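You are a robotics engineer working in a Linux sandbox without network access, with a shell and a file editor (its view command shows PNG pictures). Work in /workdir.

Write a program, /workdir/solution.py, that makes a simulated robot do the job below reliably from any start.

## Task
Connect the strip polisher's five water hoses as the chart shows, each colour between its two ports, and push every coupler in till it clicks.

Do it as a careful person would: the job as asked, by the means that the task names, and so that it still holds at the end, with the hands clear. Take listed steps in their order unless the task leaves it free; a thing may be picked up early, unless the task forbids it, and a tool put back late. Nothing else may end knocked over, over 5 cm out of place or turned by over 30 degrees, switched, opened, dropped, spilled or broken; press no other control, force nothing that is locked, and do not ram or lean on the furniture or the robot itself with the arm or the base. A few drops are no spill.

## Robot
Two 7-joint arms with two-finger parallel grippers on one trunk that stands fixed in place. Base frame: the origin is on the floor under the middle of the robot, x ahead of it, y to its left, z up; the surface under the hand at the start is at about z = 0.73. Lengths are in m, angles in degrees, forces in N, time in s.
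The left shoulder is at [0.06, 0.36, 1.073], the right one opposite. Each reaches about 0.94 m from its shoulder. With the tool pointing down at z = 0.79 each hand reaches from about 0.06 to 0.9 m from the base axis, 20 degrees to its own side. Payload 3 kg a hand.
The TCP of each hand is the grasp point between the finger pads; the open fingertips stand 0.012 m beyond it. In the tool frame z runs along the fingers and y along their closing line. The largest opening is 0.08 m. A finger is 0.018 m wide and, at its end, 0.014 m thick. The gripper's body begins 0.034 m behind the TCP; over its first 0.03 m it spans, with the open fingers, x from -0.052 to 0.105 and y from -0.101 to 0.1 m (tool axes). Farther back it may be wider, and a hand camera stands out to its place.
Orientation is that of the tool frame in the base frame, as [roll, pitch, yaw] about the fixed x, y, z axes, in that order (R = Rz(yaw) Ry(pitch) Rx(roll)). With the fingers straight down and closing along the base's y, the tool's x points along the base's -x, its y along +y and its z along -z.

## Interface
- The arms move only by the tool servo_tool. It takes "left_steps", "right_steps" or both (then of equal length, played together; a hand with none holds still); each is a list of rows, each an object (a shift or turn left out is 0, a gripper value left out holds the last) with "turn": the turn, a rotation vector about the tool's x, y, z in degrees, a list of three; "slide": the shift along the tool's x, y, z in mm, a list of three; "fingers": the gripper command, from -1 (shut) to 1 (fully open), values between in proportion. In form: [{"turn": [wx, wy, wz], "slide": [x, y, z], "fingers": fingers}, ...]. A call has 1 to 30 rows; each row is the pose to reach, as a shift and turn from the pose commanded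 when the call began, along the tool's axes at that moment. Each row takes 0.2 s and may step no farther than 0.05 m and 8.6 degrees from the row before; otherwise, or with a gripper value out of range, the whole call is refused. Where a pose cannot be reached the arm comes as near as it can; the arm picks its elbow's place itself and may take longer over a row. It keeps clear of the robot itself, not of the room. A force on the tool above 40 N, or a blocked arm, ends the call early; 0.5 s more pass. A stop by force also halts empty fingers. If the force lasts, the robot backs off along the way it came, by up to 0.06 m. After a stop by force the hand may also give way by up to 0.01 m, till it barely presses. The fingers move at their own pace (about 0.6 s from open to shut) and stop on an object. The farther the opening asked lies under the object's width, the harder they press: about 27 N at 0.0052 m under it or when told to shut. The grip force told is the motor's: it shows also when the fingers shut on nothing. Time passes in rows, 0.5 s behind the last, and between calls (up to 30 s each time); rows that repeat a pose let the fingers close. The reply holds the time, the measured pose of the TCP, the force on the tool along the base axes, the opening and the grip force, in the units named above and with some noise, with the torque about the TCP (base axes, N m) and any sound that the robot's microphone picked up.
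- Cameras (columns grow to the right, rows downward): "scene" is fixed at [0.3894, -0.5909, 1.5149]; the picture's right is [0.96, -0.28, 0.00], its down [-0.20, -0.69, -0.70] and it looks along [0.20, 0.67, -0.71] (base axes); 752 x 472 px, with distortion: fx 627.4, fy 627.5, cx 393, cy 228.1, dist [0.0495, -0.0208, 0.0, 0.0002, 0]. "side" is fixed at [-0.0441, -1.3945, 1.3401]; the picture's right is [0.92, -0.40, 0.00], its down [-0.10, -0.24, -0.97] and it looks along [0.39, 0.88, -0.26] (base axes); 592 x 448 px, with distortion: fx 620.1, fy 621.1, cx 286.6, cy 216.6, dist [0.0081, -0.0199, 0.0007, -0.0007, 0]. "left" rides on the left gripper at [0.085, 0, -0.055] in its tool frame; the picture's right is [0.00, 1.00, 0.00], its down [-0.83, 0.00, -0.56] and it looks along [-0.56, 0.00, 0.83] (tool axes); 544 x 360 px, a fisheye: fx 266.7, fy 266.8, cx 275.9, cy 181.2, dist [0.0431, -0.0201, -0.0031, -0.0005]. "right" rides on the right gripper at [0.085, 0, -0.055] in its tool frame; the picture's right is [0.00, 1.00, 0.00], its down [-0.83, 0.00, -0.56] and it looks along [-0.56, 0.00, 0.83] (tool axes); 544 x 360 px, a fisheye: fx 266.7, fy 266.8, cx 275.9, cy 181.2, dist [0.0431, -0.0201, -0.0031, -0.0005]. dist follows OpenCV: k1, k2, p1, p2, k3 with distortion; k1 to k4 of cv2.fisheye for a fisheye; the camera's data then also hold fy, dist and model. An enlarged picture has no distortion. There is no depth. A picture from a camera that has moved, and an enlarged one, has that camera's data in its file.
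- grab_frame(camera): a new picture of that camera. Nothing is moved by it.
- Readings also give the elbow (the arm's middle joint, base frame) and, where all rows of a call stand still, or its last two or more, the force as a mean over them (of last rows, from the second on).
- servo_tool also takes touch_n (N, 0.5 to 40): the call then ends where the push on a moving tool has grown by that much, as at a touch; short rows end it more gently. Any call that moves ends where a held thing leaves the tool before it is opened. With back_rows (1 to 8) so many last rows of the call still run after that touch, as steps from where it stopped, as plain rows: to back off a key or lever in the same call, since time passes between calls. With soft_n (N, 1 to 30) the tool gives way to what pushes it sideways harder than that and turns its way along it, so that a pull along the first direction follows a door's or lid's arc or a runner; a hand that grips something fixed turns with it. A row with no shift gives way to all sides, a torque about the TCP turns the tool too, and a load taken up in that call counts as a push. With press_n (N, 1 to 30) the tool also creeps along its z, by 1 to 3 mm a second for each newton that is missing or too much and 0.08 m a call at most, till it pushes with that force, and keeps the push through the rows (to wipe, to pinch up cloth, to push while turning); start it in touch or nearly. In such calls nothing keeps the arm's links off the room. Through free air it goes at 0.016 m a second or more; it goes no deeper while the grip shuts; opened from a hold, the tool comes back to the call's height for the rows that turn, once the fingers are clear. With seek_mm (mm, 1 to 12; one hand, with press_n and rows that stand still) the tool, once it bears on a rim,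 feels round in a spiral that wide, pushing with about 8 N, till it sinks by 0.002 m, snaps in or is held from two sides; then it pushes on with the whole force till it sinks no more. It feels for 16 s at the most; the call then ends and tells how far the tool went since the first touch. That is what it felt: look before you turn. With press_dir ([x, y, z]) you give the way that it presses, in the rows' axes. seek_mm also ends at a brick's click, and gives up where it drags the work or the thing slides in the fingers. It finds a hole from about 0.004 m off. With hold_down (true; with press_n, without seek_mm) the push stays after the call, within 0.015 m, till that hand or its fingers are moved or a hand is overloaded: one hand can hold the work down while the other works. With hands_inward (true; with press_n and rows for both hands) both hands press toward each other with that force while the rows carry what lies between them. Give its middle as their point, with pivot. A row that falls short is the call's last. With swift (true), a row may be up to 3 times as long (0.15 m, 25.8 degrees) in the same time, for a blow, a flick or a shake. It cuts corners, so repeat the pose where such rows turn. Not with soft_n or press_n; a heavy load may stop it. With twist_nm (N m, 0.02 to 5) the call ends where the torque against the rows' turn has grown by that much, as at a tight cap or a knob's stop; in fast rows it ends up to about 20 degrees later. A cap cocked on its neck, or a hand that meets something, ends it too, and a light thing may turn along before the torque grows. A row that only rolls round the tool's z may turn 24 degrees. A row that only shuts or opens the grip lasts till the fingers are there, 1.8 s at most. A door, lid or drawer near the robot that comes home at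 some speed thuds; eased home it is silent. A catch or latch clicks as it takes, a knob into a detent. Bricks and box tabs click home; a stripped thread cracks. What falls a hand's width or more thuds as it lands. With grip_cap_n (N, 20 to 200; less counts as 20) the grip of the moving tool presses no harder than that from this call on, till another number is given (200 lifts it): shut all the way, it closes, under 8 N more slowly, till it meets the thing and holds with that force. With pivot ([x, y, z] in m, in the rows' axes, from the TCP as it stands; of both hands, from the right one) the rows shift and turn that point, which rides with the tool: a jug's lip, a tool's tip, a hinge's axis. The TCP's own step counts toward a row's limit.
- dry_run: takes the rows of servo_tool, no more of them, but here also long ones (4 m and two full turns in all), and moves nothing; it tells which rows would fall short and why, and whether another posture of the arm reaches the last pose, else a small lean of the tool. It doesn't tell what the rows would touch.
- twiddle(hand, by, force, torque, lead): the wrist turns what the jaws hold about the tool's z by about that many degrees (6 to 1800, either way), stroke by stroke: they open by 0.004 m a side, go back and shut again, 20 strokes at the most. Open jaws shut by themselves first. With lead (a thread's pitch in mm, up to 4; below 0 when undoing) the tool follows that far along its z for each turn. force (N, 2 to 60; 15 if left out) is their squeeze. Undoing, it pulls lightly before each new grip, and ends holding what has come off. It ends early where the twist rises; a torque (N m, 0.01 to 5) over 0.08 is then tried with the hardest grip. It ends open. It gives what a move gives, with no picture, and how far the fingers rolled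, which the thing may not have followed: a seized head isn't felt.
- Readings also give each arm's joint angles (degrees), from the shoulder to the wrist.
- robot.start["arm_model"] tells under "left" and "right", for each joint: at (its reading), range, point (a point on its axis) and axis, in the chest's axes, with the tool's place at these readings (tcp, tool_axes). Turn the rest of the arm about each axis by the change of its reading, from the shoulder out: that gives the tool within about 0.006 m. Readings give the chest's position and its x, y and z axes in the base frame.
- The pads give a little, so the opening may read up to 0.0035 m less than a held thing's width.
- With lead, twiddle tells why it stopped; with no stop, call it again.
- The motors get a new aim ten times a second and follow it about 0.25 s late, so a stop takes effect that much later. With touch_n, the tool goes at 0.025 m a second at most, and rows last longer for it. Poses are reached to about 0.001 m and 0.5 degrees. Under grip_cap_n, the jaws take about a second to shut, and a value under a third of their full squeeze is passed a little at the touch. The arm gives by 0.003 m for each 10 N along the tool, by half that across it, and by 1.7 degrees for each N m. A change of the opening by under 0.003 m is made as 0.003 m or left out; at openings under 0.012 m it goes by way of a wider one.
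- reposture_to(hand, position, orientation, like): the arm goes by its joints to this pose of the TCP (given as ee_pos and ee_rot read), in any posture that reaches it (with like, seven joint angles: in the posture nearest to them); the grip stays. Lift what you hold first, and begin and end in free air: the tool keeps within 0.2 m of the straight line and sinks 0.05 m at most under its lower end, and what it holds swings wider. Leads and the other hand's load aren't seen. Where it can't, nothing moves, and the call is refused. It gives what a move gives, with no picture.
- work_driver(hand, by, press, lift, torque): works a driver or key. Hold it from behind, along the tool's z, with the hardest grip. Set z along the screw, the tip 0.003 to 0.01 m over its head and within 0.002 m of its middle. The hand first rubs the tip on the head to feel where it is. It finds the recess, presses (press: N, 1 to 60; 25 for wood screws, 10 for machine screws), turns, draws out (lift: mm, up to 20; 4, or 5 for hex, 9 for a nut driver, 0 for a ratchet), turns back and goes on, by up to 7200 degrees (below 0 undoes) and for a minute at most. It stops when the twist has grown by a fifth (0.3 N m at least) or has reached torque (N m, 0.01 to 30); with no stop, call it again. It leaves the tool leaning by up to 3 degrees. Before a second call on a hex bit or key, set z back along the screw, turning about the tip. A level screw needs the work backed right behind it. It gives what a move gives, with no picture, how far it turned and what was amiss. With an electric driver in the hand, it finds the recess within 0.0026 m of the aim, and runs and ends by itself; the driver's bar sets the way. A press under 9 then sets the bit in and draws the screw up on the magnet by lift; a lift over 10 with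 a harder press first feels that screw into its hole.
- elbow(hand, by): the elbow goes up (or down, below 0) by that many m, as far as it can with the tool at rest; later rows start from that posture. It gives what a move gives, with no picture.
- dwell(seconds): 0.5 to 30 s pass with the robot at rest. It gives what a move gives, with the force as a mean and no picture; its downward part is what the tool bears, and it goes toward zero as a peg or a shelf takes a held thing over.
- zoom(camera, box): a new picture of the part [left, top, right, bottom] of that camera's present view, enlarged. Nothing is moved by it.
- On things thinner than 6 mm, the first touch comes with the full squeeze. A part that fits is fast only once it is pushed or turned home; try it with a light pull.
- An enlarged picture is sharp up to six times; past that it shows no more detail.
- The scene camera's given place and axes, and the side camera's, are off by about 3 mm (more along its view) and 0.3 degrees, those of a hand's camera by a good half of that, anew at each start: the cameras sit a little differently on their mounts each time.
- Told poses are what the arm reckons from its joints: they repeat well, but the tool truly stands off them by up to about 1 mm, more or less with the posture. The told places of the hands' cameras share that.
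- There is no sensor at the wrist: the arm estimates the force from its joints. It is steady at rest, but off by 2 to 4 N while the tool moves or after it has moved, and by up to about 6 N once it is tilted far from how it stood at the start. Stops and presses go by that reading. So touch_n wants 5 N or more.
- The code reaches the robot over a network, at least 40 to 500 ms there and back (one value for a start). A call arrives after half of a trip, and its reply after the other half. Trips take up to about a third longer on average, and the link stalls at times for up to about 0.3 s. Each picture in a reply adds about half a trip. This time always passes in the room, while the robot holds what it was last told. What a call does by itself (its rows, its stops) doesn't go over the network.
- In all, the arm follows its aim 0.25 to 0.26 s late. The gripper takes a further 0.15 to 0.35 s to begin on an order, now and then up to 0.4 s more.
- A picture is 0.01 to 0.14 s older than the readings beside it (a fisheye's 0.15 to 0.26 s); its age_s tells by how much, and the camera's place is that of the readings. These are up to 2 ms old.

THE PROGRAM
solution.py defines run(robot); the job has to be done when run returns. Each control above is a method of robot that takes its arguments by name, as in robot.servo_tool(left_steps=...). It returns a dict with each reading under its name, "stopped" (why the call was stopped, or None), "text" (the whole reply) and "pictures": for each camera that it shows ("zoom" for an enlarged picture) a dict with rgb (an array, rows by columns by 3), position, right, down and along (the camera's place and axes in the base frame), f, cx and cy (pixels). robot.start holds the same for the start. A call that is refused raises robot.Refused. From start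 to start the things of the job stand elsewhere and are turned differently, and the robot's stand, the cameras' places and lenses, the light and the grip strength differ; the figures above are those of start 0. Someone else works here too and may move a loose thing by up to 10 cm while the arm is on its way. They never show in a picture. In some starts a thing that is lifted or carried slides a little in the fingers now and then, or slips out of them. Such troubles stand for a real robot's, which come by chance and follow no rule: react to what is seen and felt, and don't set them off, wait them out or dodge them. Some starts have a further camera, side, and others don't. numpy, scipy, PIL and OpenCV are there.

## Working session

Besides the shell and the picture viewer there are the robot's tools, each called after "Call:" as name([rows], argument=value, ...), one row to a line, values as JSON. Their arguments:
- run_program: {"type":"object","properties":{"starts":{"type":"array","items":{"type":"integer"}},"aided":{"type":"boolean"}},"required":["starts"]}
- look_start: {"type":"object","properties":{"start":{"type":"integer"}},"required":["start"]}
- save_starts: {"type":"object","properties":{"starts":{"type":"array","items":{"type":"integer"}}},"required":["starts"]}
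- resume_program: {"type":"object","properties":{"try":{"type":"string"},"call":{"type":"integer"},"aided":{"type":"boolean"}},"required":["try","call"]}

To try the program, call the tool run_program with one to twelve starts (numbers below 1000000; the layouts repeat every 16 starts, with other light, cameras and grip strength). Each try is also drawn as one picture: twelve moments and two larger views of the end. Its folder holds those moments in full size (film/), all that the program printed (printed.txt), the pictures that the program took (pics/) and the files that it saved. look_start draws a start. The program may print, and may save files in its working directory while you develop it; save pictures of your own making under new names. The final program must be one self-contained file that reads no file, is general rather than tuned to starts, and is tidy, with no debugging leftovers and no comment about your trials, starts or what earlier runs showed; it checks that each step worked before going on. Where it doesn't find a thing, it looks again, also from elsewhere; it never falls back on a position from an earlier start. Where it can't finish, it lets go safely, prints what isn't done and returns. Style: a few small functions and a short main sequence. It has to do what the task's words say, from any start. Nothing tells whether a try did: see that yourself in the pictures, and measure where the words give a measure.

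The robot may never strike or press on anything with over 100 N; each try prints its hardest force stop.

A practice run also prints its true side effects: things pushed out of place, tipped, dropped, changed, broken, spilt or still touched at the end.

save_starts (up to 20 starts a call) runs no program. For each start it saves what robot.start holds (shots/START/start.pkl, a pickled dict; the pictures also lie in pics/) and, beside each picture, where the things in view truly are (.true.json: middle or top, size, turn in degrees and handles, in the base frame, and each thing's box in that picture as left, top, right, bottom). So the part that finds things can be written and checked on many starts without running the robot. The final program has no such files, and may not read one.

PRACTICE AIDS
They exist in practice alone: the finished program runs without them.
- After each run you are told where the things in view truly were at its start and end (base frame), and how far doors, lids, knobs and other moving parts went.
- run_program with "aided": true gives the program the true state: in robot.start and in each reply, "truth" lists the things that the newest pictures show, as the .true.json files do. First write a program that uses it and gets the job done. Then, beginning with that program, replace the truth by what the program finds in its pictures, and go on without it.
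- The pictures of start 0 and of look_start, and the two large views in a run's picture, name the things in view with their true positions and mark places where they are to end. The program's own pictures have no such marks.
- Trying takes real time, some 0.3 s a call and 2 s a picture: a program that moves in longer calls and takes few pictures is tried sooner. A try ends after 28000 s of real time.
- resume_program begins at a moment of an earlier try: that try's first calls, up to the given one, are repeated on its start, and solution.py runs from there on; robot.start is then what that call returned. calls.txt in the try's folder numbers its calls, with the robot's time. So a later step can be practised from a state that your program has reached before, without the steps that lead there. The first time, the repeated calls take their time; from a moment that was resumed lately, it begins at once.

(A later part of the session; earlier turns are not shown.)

```bash
cd /workdir; ls; ls tmp runs shots; cat tmp/base.py; cat tmp/base2.py
```

```text
pics
runs
shots
solution.py
start0
tmp
runs:
002_start0
003_start0
004_start0
005_start0
006_start6

shots:
0
1
10
11
12
13
14
15
2
3
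4
5
6
7
8
9

tmp:
a.png
b.png
base.py
base2.py
h0.png
h1.png
h2.png
h3.png
h4.png
kin.py
m_left0.png
m_left1.png
m_right0.png
m_right1.png
m_scene0.png
m_scene1.png
m_side0.png
m_side1.png
mont.py
sheet.py
t1.py
t2.py
t3.py
import numpy as np, cv2, pickle
from scipy.spatial.transform import Rotation as Rot

def unit(v):
    v=np.asarray(v,float); return v/np.linalg.norm(v)

def rays(pic, uv):
    uv=np.asarray(uv,float).reshape(-1,1,2)
    K=np.array([[pic['f'],0,pic['cx']],[0,pic.get('fy',pic['f']),pic['cy']],[0,0,1]])
    m=pic.get('model')
    if m=='fisheye': n=cv2.fisheye.undistortPoints(uv,K,np.asarray(pic['dist'],float))
    elif m=='radial': n=cv2.undistortPoints(uv,K,np.asarray(pic['dist'],float))
    else: n=cv2.undistortPoints(uv,K,None)
    n=n.reshape(-1,2)
    d=n[:,:1]*np.asarray(pic['right'])+n[:,1:]*np.asarray(pic['down'])+np.asarray(pic['along'])
    return d/np.linalg.norm(d,axis=1,keepdims=True)

def project(pic,P):
    P=np.asarray(P,float); sh=P.shape[:-1]
    q=(P.reshape(-1,3)-np.asarray(pic['position']))@np.array([pic['right'],pic['down'],pic['along']]).T
    m=pic.get('model')
    if m=='fisheye':
        r=np.hypot(q[:,0],q[:,1])+1e-12; th=np.arctan2(r,q[:,2]); k=pic['dist']; t2=th*th
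        s=th*(1+t2*(k[0]+t2*(k[1]+t2*(k[2]+t2*k[3]))))/r
        n=q[:,:2]*s[:,None]
    else:
        n=q[:,:2]/q[:,2:]
        if m=='radial':
            k=pic['dist']; r2=(n**2).sum(1); x,y=n.T
            s=1+r2*(k[0]+r2*(k[1]+r2*k[4]))
            n=np.stack([x*s+2*k[2]*x*y+k[3]*(r2+2*x*x), y*s+k[2]*(r2+2*y*y)+2*k[3]*x*y],1)
    return (n*[pic['f'],pic.get('fy',pic['f'])]+[pic['cx'],pic['cy']]).reshape(*sh,2)

def triang(obs):
    A=np.zeros((3,3)); b=np.zeros(3)
    for pic,uv in obs:
        d=rays(pic,uv)[0]; M=np.eye(3)-np.outer(d,d); A+=M; b+=M@np.asarray(pic['position'])
    return np.linalg.solve(A,b)

def toolrot(yaw=0,tilt=0):
    """fingers lean by tilt toward the heading yaw; camera trails"""
    return Rot.from_euler('z',yaw,degrees=True)*Rot.from_euler('y',180-tilt,degrees=True)

class Arm:
    def __init__(s,robot,side):
        s.robot=robot; s.side=side; s.read(robot.start)
    def read(s,r):
        s.r=r; s.p=np.array(r[s.side+'_ee_pos']); s.R=Rot.from_euler('xyz',r[s.side+'_ee_rot'],degrees=True)
    def go(s,p,R=None,f=None,step=0.04,**kw):
        R=s.R if R is None else R
        while True:
            d=s.R.inv().apply(np.asarray(p)-s.p); w=(s.R.inv()*R).as_rotvec(degrees=True)
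            n=int(max(np.linalg.norm(d)/step,np.linalg.norm(w)/8,0)+1)
            rows=[dict(turn=list(w*i/n),slide=list(d*1000*i/n)) for i in range(1,min(n,30)+1)]
            if f is not None:
                for r in rows: r['fingers']=f
            r=s.robot.servo_tool(**{s.side+'_steps':rows},**kw); s.read(r)
            if n<=30 or r['stopped']: return r
import numpy as np, cv2, pickle
from scipy.spatial.transform import Rotation as Rot
np.set_printoptions(precision=4,suppress=True,linewidth=200)

def hrot(heading,tilt,roll):
    return Rot.from_euler('ZYZ',[heading,180-tilt,roll],degrees=True)

class Hand:
    """pose = x,y,z,heading,tilt,roll ; roll 0: camera trails, +-180: camera leads"""
    def __init__(s,robot,side):
        s.robot=robot; s.side=side; s.read(robot.start); s.sync()
        s.pose=np.r_[s.p,0,0,0]
    def read(s,r):
        s.r=r; s.p=np.array(r[s.side+'_ee_pos']); s.R=Rot.from_euler('xyz',r[s.side+'_ee_rot'],degrees=True)
        s.F=np.array(r[s.side+'_force']); s.q=r[s.side+'_joint angles']; s.w=r[s.side+'_opening']
    def sync(s): s.cp=s.p.copy(); s.cR=s.R
    def rows(s,poses,f=None):
        out=[]
        for q in poses:
            row=dict(slide=list(1000*s.cR.inv().apply(q[:3]-s.cp)),turn=list((s.cR.inv()*hrot(*q[3:])).as_rotvec(degrees=True)))
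            if f is not None: row['fingers']=float(np.clip(f/0.04-1,-1,1))
            out.append(row)
        return out
    def go(s,p=None,ang=None,f=None,step=0.03,hold=0,say=True,**kw):
        goal=np.r_[s.pose[:3] if p is None else p, s.pose[3:] if ang is None else ang]
        d=goal-s.pose
        n=int(max(np.linalg.norm(d[:3])/step,np.abs(d[3:]).sum()/7.5))+1
        poses=[s.pose+d*i/n for i in range(1,n+1)]+[goal]*hold
        for i in range(0,len(poses),22):
            part=poses[i:i+22]
            r=s.robot.servo_tool(**{s.side+'_steps':s.rows(part,f)},**kw); s.read(r)
            s.pose=part[-1].copy(); s.cp=s.pose[:3].copy(); s.cR=hrot(*s.pose[3:])
            extra=[l for l in r['text'].split('\n') if not l.startswith(('left_','right_','chest','t:')) and 'joints allow' not in l]
            if say: print(s.side,'t',r['t'],'goal',s.pose,'err',(s.p-s.cp)*1000,round(np.degrees((s.R.inv()*s.cR).magnitude()),1),'F',s.F,'w',s.w,r[s.side+'_grasp_force'],'q',s.q,(r['stopped'] or '')[:60],[e for e in extra if not e.startswith('stopped')])
            if r['stopped'] or kw.get('press_n'):
                s.sync(); s.pose[:3]=s.p; break
        return r

def couplers(r,col):
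    T=r['truth']; T=T['things'] if isinstance(T,dict) else T
    hose=[t for t in T if t['name']==col+' hose']
    out=[]
    for t in T:
        if t['name']==col+' coupler':
            c=np.array(t['centre']); e=min((np.array(k) for k in hose[0]['corners']),key=lambda k:abs(np.linalg.norm(k-c)-.0225)) if hose else c
            out.append((c,np.degrees(np.arctan2(*(c-e)[1::-1])),t))
    return sorted(out,key=lambda a:-a[0][1])
def dirv(h): return np.array([np.cos(np.radians(h)),np.sin(np.radians(h)),0])

class Exp:
    def __init__(s,robot,off=(0,0)):
        s.robot=robot; s.L=Hand(robot,'left'); s.R=Hand(robot,'right'); s.log=[]
        ys=dict(RETURN=.454,PUMP=.384,IN=.294,P1=.250,P2=.206,P3=.162,DRAIN=.066,A=.003,B=-.083,C=-.168)
        s.port={k:np.array([.68+off[0],y+off[1],.772 if k=='DRAIN' else .782]) for k,y in ys.items()}
    def pic(s,cam,box=None):
        r=s.robot.zoom(camera=cam,box=box) if box else s.robot.grab_frame(camera=cam)
        s.log.append(r); pickle.dump(s.log,open('log.pkl','wb')); return r
    def state(s,cam='scene'):
        r=s.pic(cam); out={}
        for col in ('blue','yellow','red','black','green'):
            out[col]=couplers(r,col); print('   ',col,[(c.tolist(),round(h),t['tilt']) for c,h,t in out[col]])
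        return out
    def home(s,H):
        sg=1 if H.side=='left' else -1
        H.go([H.pose[0]-.03,H.pose[1],max(.9,H.pose[2])],say=False)
        roll=H.pose[5]
        H.go([.5,H.pose[1],.95],[90*np.sign(roll),H.pose[4],roll],say=False)
        H.go([.45,.1+.25*sg,1.0],[90*np.sign(roll),0,roll])
    def rake(s,H,x,y,x2,w=0.0,tilt=40):
        roll=H.pose[5]
        H.go([x-.06,y,.9],[H.pose[3],tilt,roll],f=w,say=False)
        H.go([x-.03,y,.80],[0,tilt,roll],f=w)
        H.go([x,y,.76],say=False)
        H.go([x,y,.742],touch_n=5)
        H.go(H.p+[0,0,.0015],say=False)
        H.go([x2,y,H.pose[2]],step=0.01)
        H.go([x2+.003,y,.80],say=False)
    def grasp(s,H,c,h,w=.024):
        roll=H.pose[5]
        g=c-0.008*dirv(h); g[2]=0.7465
        H.go(g+[0,0,.15],[h,H.pose[4],roll],f=w,say=False)
        H.go(g+[0,0,.06],[h,35,roll],hold=1)
        s.pic(H.side)
        H.go(g+[0,0,.015],say=False)
        H.go(g-[0,0,.004],touch_n=5)
        H.go(H.p+[0,0,.001],say=False)
        H.go(f=0,hold=3)
        H.go(H.pose[:3]+[0,0,.06],say=False)
    def insert(s,H,name):
        tcp=s.port[name]+[-0.0325-0.02,0,0.008]
        H.go(tcp+[-.04,0,.02],[0,35,H.pose[5]])
        H.go(tcp+[.015,0,0],hold=1)
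        H.go(tcp+[.042,0,0],step=0.002,hold=2)
        H.go(tcp+[.033,0,0],say=False)
        H.go(f=0.026,hold=3,say=False)
        H.go(H.pose[:3]+[-.03,0,.05],say=False)

def topview(E,H):
    sg=1 if H.side=='left' else -1
    H.go([.5,H.pose[1],.95],say=False); H.go([.5,.13+.1*sg,1.0],[0,35,H.pose[5]],say=False)
    S=E.state(H.side); return S
```

```bash
cd /workdir; cat tmp/kin.py; cat tmp/t3.py; cat tmp/sheet.py; cat solution.py | tail -80
```

```text
import numpy as np,pickle
from scipy.spatial.transform import Rotation as Rot
from scipy.optimize import least_squares
np.set_printoptions(precision=1,suppress=True,linewidth=200)
d=pickle.load(open('/workdir/shots/0/start.pkl','rb'))
def fk(side,q):
    m=d['arm_model'][side]; p=np.array(m['tcp']); R=Rot.from_matrix(np.array(m['tool_axes']).T)
    for i in range(6,-1,-1):
        r=Rot.from_rotvec(np.array(m['axis'][i])*(q[i]-m['at'][i]),degrees=True); o=np.array(m['point'][i])
        p=o+r.apply(p-o); R=r*R
    return p+[0,0,1.073],R
def hrot(h,t,roll=180): return Rot.from_euler('ZYZ',[h,180-t,roll],degrees=True)
def ik(side,p,R,q0,w=1e-3):
    rng=np.array(d['arm_model'][side]['range'])
    def res(q):
        a,b=fk(side,q); return np.r_[(a-p)*100,(b.inv()*R).as_rotvec()*20,(q-q0)*w]
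    s=least_squares(res,np.clip(q0,rng[:,0]+1,rng[:,1]-1),bounds=rng.T)
    return s.x,np.linalg.norm(s.fun[:6])
if __name__=='__main__':
    print(fk('left',[26.3, 40.9, -17.9, 104.5, -133.7, -4.0, -29.4])[0]*1000)
    for side,sg in (('left',1),('right',-1)):
      for x,y,z in ((.55,.4,.75),(.42,.25,.75),(.66,.45,.79),(.76,.54,.79),(.66,.16,.79),(.76,.38,.79)) if sg>0 else ((.55,-.15,.75),(.42,-.05,.75),(.66,-.2,.79),(.76,.16,.78),(.66,.0,.78)):
        for br in (1,-1):
            q=np.array([0,20,0,120,0,70,0.]); out=[]
            for h in range(180,-31,-15):
                q,e=ik(side,np.array([x,y,z]),hrot(br*h,35),q)
                if h in (180,90,45,0,-30): out.append(f'{br*h}:{q.round().astype(int)}{"" if e<.05 else "!!%.2f"%e}')
            print(side,x,y,' '.join(out))
import sys; sys.path.insert(0,'tmp')
from base import *
import json,glob
ims=[]
for s in range(16):
    th={}
    for f in glob.glob(f'shots/{s}/pics/*.true.json'):
        for t in json.load(open(f))['things']:
            if 'coupler' in t['name']: th[(t['name'],tuple(t['centre']))]=t
    print(s,' | '.join(f"{k[0][:3]} {t['centre'][0]:.3f} {t['centre'][1]:.3f} {t['centre'][2]:.3f} {t['yaw']:.0f} {t['tilt']}" for k,t in sorted(th.items(),key=lambda a:(a[0][0],-a[0][1][1]))))
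    d=pickle.load(open(f'shots/{s}/start.pkl','rb')); pic=d['pictures']['left']
    X,Y=np.meshgrid(np.arange(.80,.33,-.0015),np.arange(.6,-.35,-.0015),indexing='ij')
    uv=project(pic,np.stack([X,Y,X*0+.732],-1)).astype(np.float32)
    im=cv2.remap(pic['rgb'][:,:,::-1],uv[...,0],uv[...,1],cv2.INTER_CUBIC)
    for x in (.7,.6,.5,.4): r=int((.8-x)/.0015); im[r,::4]=(0,255,255)
    for y in (.4,.2,0,-.2): c=int((.6-y)/.0015); im[::4,c]=(0,255,255)
    cv2.putText(im,str(s),(10,30),0,1,(0,0,255),2); ims.append(im)
ims+= [ims[0]*0]*2
cv2.imwrite('tmp/a.png',np.vstack([np.hstack(ims[i*3:i*3+3]) for i in range(6)]))
import sys,cv2,numpy as np
out=sys.argv[1]; cols=int(sys.argv[2]); fs=sys.argv[3:]
ims=[cv2.imread(f) for f in fs]
H=max(i.shape[0] for i in ims); W=max(i.shape[1] for i in ims)
T=[]
for f,i in zip(fs,ims):
    t=np.zeros((H,W,3),np.uint8); t[:i.shape[0],:i.shape[1]]=i
    cv2.putText(t,f.split('/')[-1][:-4],(5,18),0,0.55,(0,255,255),1); T.append(t)
while len(T)%cols: T.append(T[0]*0)
m=np.vstack([np.hstack(T[i:i+cols]) for i in range(0,len(T),cols)])
if m.shape[1]>2000: m=cv2.resize(m,None,fx=2000/m.shape[1],fy=2000/m.shape[1],interpolation=cv2.INTER_AREA)
cv2.imwrite(out,m)
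def couplers(r,col):
    T=r['truth']; T=T['things'] if isinstance(T,dict) else T
    hose=[t for t in T if t['name']==col+' hose']
    out=[]
    for t in T:
        if t['name']==col+' coupler':
            c=np.array(t['centre']); e=min((np.array(k) for k in hose[0]['corners']),key=lambda k:abs(np.linalg.norm(k-c)-.0225)) if hose else c
            out.append((c,np.degrees(np.arctan2(*(c-e)[1::-1])),t))
    return sorted(out,key=lambda a:-a[0][1])
def dirv(h): return np.array([np.cos(np.radians(h)),np.sin(np.radians(h)),0])

class Exp:
    def __init__(s,robot,off=(0,0)):
        s.robot=robot; s.L=Hand(robot,'left'); s.R=Hand(robot,'right'); s.log=[]
        ys=dict(RETURN=.454,PUMP=.384,IN=.294,P1=.250,P2=.206,P3=.162,DRAIN=.066,A=.003,B=-.083,C=-.168)
        s.port={k:np.array([.68+off[0],y+off[1],.772 if k=='DRAIN' else .782]) for k,y in ys.items()}
    def pic(s,cam,box=None):
        r=s.robot.zoom(camera=cam,box=box) if box else s.robot.grab_frame(camera=cam)
        s.log.append(r); pickle.dump(s.log,open('log.pkl','wb')); return r
    def state(s,cam='scene'):
        r=s.pic(cam); out={}
        for col in ('blue','yellow','red','black','green'):
            out[col]=couplers(r,col); print('   ',col,[(c.tolist(),round(h),t['tilt']) for c,h,t in out[col]])
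        return out
    def home(s,H):
        sg=1 if H.side=='left' else -1
        H.go([H.pose[0]-.03,H.pose[1],max(.9,H.pose[2])],say=False)
        roll=H.pose[5]
        H.go([.5,H.pose[1],.95],[90*np.sign(roll),H.pose[4],roll],say=False)
        H.go([.45,.1+.25*sg,1.0],[90*np.sign(roll),0,roll])
    def rake(s,H,x,y,x2,w=0.0,tilt=40):
        roll=H.pose[5]
        H.go([x-.06,y,.9],[H.pose[3],tilt,roll],f=w,say=False)
        H.go([x-.03,y,.80],[0,tilt,roll],f=w)
        H.go([x,y,.76],say=False)
        H.go([x,y,.742],touch_n=5)
        H.go(H.p+[0,0,.0015],say=False)
        H.go([x2,y,H.pose[2]],step=0.01)
        H.go([x2+.003,y,.80],say=False)
    def grasp(s,H,c,h,w=.024):
        roll=H.pose[5]
        g=c-0.008*dirv(h); g[2]=0.7465
        H.go(g+[0,0,.15],[h,H.pose[4],roll],f=w,say=False)
        H.go(g+[0,0,.06],[h,35,roll],hold=1)
        s.pic(H.side)
        H.go(g+[0,0,.015],say=False)
        H.go(g-[0,0,.004],touch_n=5)
        H.go(H.p+[0,0,.001],say=False)
        H.go(f=0,hold=3)
        H.go(H.pose[:3]+[0,0,.06],say=False)
    def insert(s,H,name):
        tcp=s.port[name]+[-0.0325-0.02,0,0.008]
        H.go(tcp+[-.04,0,.02],[0,35,H.pose[5]])
        H.go(tcp+[.015,0,0],hold=1)
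        H.go(tcp+[.042,0,0],step=0.002,hold=2)
        H.go(tcp+[.033,0,0],say=False)
        H.go(f=0.026,hold=3,say=False)
        H.go(H.pose[:3]+[-.03,0,.05],say=False)

def topview(E,H):
    sg=1 if H.side=='left' else -1
    H.go([.5,H.pose[1],.95],say=False); H.go([.5,.13+.1*sg,1.0],[0,35,H.pose[5]],say=False)
    S=E.state(H.side); return S

def run(robot):
    E=Exp(robot,(0,0.005)); L,R=E.L,E.R
    L.go([.45,.35,1.0],[90,0,180],say=False); R.go([.45,-.25,1.0],[-90,0,-180],say=False)
    S={c:couplers(robot.start,c) for c in ('blue','yellow','red','black','green')}
    def job(H,col,i,port):
        nonlocal S
        c,h,_=S[col][i]
        E.grasp(H,c,h); E.insert(H,port)
        S=topview(E,H); E.pic('scene',[120,200,700,470]); E.home(H)
    job(L,'yellow',0,'P2')
    job(L,'red',0,'P1')
    job(R,'red',-1,'B')
    job(R,'black',-1,'DRAIN')
    job(L,'black',0,'RETURN')
    job(L,'green',0,'P3')
    job(R,'green',-1,'A')
```

View /workdir/start0/pics/000_scene.png

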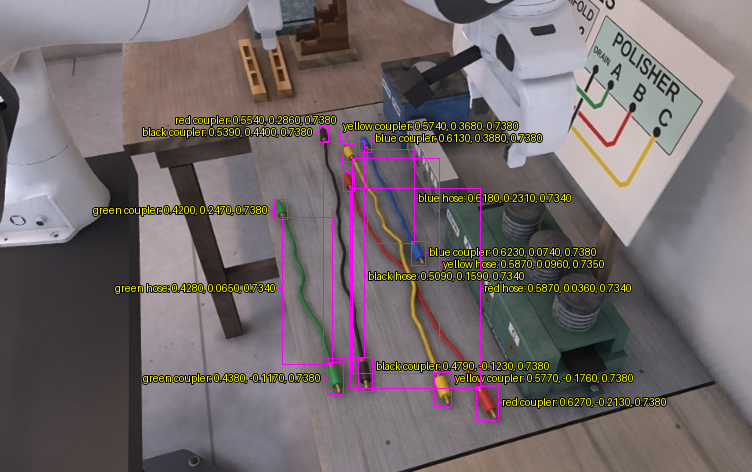

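```bash
cd /workdir; python tmp/t3.py; ls runs/006_start6 runs/006_start6/pics; cat runs/006_start6/printed.txt | cut -c1-260 | head -120
```

```text
0 bla 0.539 0.440 0.738 -7 90 | bla 0.479 -0.123 0.738 -8 90 | blu 0.613 0.388 0.738 -5 90 | blu 0.623 0.074 0.738 -4 90 | gre 0.420 0.247 0.738 -2 90 | gre 0.438 -0.117 0.738 -3 90 | red 0.554 0.286 0.738 0 90 | red 0.627 -0.213 0.738 6 90 | yel 0.574 0.368 0.738 7 90 | yel 0.577 -0.176 0.738 19 90
1 bla 0.650 0.450 0.738 -3 90 | bla 0.547 -0.103 0.738 170 90 | blu 0.664 0.395 0.738 -5 90 | blu 0.653 0.081 0.738 -4 90 | gre 0.553 0.146 0.738 -6 90 | gre 0.522 -0.218 0.738 -8 90 | red 0.600 0.338 0.738 -7 90 | red 0.577 -0.166 0.738 -3 90 | yel 0.699 0.423 0.738 -13 90 | yel 0.643 -0.119 0.738 -12 90
2 bla 0.569 0.448 0.738 8 90 | bla 0.619 -0.114 0.738 -3 90 | blu 0.657 0.358 0.738 -7 90 | blu 0.656 0.043 0.738 -6 90 | gre 0.500 0.205 0.738 8 90 | gre 0.593 -0.148 0.738 15 90 | red 0.588 0.283 0.738 -4 90 | red 0.489 -0.211 0.738 -9 90 | yel 0.695 0.338 0.738 -8 90 | yel 0.654 -0.205 0.738 -12 90
3 bla 0.450 0.563 0.738 -3 90 | bla 0.475 -0.002 0.738 -2 90 | blu 0.618 0.390 0.738 -2 90 | blu 0.646 0.077 0.738 -1 90 | gre 0.423 0.291 0.738 2 90 | gre 0.468 -0.071 0.738 1 90 | red 0.528 0.482 0.738 -4 90 | red 0.522 -0.023 0.738 -3 90 | yel 0.569 0.472 0.738 -5 90 | yel 0.580 -0.073 0.738 -5 90
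4 bla 0.478 0.341 0.738 -167 89 | bla 0.552 -0.219 0.738 6 90 | blu 0.639 0.375 0.738 -6 90 | blu 0.619 0.060 0.738 -3 90 | gre 0.416 0.180 0.738 -175 90 | gre 0.509 -0.168 0.738 27 90 | red 0.537 0.312 0.738 -6 90 | red 0.435 -0.182 0.738 0 90 | yel 0.599 0.400 0.738 -6 90 | yel 0.588 -0.145 0.738 -4 90
5 bla 0.435 0.457 0.738 -1 90 | bla 0.503 -0.104 0.738 5 90 | blu 0.652 0.433 0.738 -7 90 | blu 0.653 0.118 0.738 -6 90 | gre 0.544 0.326 0.739 -129 87 | gre 0.420 -0.012 0.738 2 90 | red 0.520 0.487 0.738 -1 90 | red 0.537 -0.018 0.738 0 90 | yel 0.563 0.481 0.738 -5 90 | yel 0.576 -0.063 0.738 -4 90
6 bla 0.476 0.432 0.738 -3 90 | bla 0.505 -0.133 0.738 -2 90 | blu 0.619 0.349 0.738 -6 90 | blu 0.624 0.034 0.738 -5 90 | gre 0.444 0.338 0.738 -8 90 | gre 0.425 -0.026 0.738 -9 90 | red 0.528 0.390 0.738 -1 90 | red 0.542 -0.115 0.738 0 90 | yel 0.572 0.414 0.738 -2 90 | yel 0.616 -0.129 0.738 -1 90
7 bla 0.595 0.347 0.738 1 90 | bla 0.610 -0.218 0.738 12 90 | blu 0.753 0.397 0.738 -8 90 | blu 0.744 0.082 0.738 -8 90 | gre 0.547 0.386 0.738 17 90 | gre 0.588 0.026 0.739 -109 87 | red 0.637 0.308 0.738 3 90 | red 0.648 -0.197 0.738 6 90 | yel 0.713 0.434 0.738 -7 90 | yel 0.706 -0.111 0.738 -7 90
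8 bla 0.426 0.362 0.738 -4 90 | bla 0.442 -0.203 0.738 -3 90 | blu 0.601 0.262 0.738 5 90 | blu 0.619 -0.052 0.738 0 90 | gre 0.460 0.263 0.738 -4 90 | gre 0.464 -0.102 0.738 -6 90 | red 0.530 0.324 0.738 -4 90 | red 0.518 -0.181 0.738 -3 90 | yel 0.587 0.351 0.738 -2 90 | yel 0.613 -0.194 0.738 -1 90
9 bla 0.478 0.392 0.738 0 90 | bla 0.532 -0.170 0.738 1 90 | blu 0.714 0.315 0.738 169 90 | blu 0.647 0.007 0.738 -15 88 | gre 0.469 0.256 0.738 -1 90 | gre 0.495 -0.108 0.738 -2 90 | red 0.582 0.322 0.738 -1 90 | red 0.597 -0.183 0.738 0 90 | yel 0.692 0.391 0.738 -14 90 | yel 0.645 -0.149 0.738 -12 90
10 bla 0.544 0.397 0.738 -7 90 | bla 0.482 -0.165 0.738 -6 90 | blu 0.668 0.479 0.738 -1 90 | blu 0.699 0.165 0.738 -1 90 | gre 0.509 0.365 0.738 -6 90 | gre 0.469 0.003 0.738 -9 90 | red 0.577 0.468 0.738 -1 90 | red 0.592 -0.037 0.738 0 90 | yel 0.618 0.436 0.738 -2 90 | yel 0.664 -0.107 0.738 -1 90
11 bla 0.484 0.372 0.738 -10 90 | bla 0.428 -0.190 0.738 -9 90 | blu 0.623 0.278 0.738 -2 90 | blu 0.619 -0.036 0.738 -7 90 | gre 0.447 0.343 0.738 46 90 | gre 0.527 -0.005 0.738 -55 89 | red 0.567 0.415 0.738 -5 90 | red 0.546 -0.090 0.738 -4 90 | yel 0.653 0.355 0.738 -1 90 | yel 0.645 -0.190 0.738 -3 90
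12 bla 0.583 0.506 0.738 3 90 | bla 0.694 -0.037 0.739 -60 87 | blu 0.670 0.416 0.738 -2 90 | blu 0.697 0.102 0.738 -1 90 | gre 0.475 0.349 0.738 -1 90 | gre 0.500 -0.015 0.738 -2 90 | red 0.595 0.332 0.738 -3 90 | red 0.578 -0.173 0.738 -3 90 | yel 0.631 0.432 0.738 2 90 | yel 0.640 -0.112 0.738 -3 90
13 bla 0.552 0.469 0.738 -8 90 | bla 0.532 -0.096 0.738 -7 90 | blu 0.681 0.375 0.738 -1 90 | blu 0.707 0.061 0.738 8 90 | gre 0.489 0.266 0.738 -6 90 | gre 0.478 -0.099 0.738 -8 90 | red 0.594 0.363 0.738 5 90 | red 0.587 -0.138 0.738 -12 90 | yel 0.638 0.338 0.738 -3 90 | yel 0.649 -0.207 0.738 -1 90
14 bla 0.551 0.485 0.738 -7 90 | bla 0.539 -0.080 0.738 -6 90 | blu 0.673 0.423 0.738 -7 90 | blu 0.675 0.108 0.738 -6 90 | gre 0.509 0.277 0.738 -10 90 | gre 0.477 -0.087 0.738 -11 90 | red 0.573 0.394 0.738 -2 90 | red 0.583 -0.111 0.738 -1 90 | yel 0.616 0.343 0.738 -5 90 | yel 0.635 -0.202 0.738 -4 90
15 bla 0.719 0.528 0.738 160 90 | bla 0.613 -0.017 0.738 10 90 | blu 0.747 0.428 0.738 -4 90 | blu 0.755 0.114 0.738 1 90 | gre 0.608 0.250 0.738 159 90 | gre 0.599 -0.115 0.738 6 90 | red 0.617 0.496 0.738 10 90 | red 0.698 0.000 0.738 -1 90 | yel 0.663 0.431 0.739 -73 85 | yel 0.740 -0.107 0.738 4 90
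runs/006_start6:
calls.txt
film
film.png
log.pkl
pics
printed.txt
solution.py

runs/006_start6/pics:
000_left.json
000_left.png
000_right.json
000_right.png
000_scene.json
000_scene.png
000_side.json
000_side.png
010_left.json
010_left.png
028_left.json
028_left.png
029_zoom.json
029_zoom.png
036_left.json
036_left.png
left t 21.7 goal [  0.5727   0.406    0.8065  95.1944  35.     180.    ] err [-0.5243 -0.3329 -0.1   ] 0.2 F [-1.1  0.7  1.3] w 0.0241 0.0 q [27.8, 28.7, -25.1, 128.0, -38.0, 38.7, -47.6]  []
left t 25.1 goal [  0.5727   0.406    0.7425  95.1944  35.     180.    ] err [-0.0243 -0.5329  3.1   ] 0.3 F [ 0.2 -0.6  0.1] w 0.0241 0.1 q [26.3, 38.1, -23.8, 124.7, -38.2, 33.1, -44.1] stopped in row 1 (left hand): the force on the tool changed  []
left t 28.1 goal [  0.5727   0.4055   0.7466  95.1944  35.     180.    ] err [ 0.2  0.6 -0.3] 0.3 F [ 0.2 -0.1 -0.4] w 0.0153 27.9 q [26.5, 38.1, -24.0, 124.7, -38.2, 33.3, -43.7]  []
left t 32.6 goal [  0.5875   0.211    0.81     0.      35.     180.    ] err [ 0.7  0.6 -0.5] 0.4 F [-1.4  1.7  1. ] w 0.0153 27.8 q [26.4, 28.7, -14.1, 121.4, -140.1, 4.2, -24.2]  []
left t 34.3 goal [  0.6425   0.211    0.79     0.      35.     180.    ] err [ 0.2  0.3 -0.6] 0.1 F [0.  0.1 2. ] w 0.0153 28.0 q [24.1, 37.9, -14.3, 109.1, -137.4, 0.2, -27.2]  []
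left t 38.3 goal [  0.6695   0.211    0.79     0.      35.     180.    ] err [-10.4  -2.6   0.1] 0.8 F [-29.4  -2.2   5.8] w 0.0153 28.0 q [26.3, 40.9, -17.9, 104.5, -133.7, -4.0, -29.4]  ['heard: snap']
    blue [([0.619, 0.349, 0.738], 90, 90), ([0.624, 0.034, 0.738], -90, 90)]
    yellow [([0.666, 0.208, 0.782], -3, 91), ([0.644, -0.185, 0.739], -52, 90)]
    red [([0.528, 0.39, 0.738], 90, 90), ([0.542, -0.115, 0.738], -88, 90)]
    black [([0.476, 0.432, 0.738], 92, 90), ([0.505, -0.133, 0.738], -88, 90)]
    green [([0.444, 0.338, 0.738], 87, 90), ([0.425, -0.026, 0.738], -93, 90)]
left t 50.8 goal [  0.45   0.35   1.    90.     0.   180.  ] err [  33.7 -111.   -18.7] 62.7 F [-1.3  2.5  0.2] w 0.0262 0.1 q [102.5, 36.0, -86.7, 125.4, -164.3, -32.6, 47.4]  ['left hand out of reach, approached as far as the arm can: row 1 (row 1: joint 5, 
left t 54.5 goal [  0.528    0.382    0.8065  90.      35.     180.    ] err [ 110.8 -131.7   33. ] 62.5 F [-0.5  0.   0.3] w 0.0232 0.0 q [87.2, 92.9, -78.2, 104.5, -137.0, -19.8, 59.4]  []
Traceback (most recent call last):
  File "solution.py", line 113, in run
    job(L,'red',0,'P1')
    ~~~^^^^^^^^^^^^^^^^
  File "solution.py", line 110, in job
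    E.grasp(H,c,h); E.insert(H,port)
    ~~~~~~~^^^^^^^
  File "solution.py", line 85, in grasp
    H.go(g-[0,0,.004],touch_n=5)
    ~~~~^^^^^^^^^^^^^^^^^^^^^^^^
  File "solution.py", line 31, in go
    r=s.robot.servo_tool(**{s.side+'_steps':s.rows(part,f)},**kw); s.read(r)
Refused: row 1 steps farther than a row can; nothing moved
```

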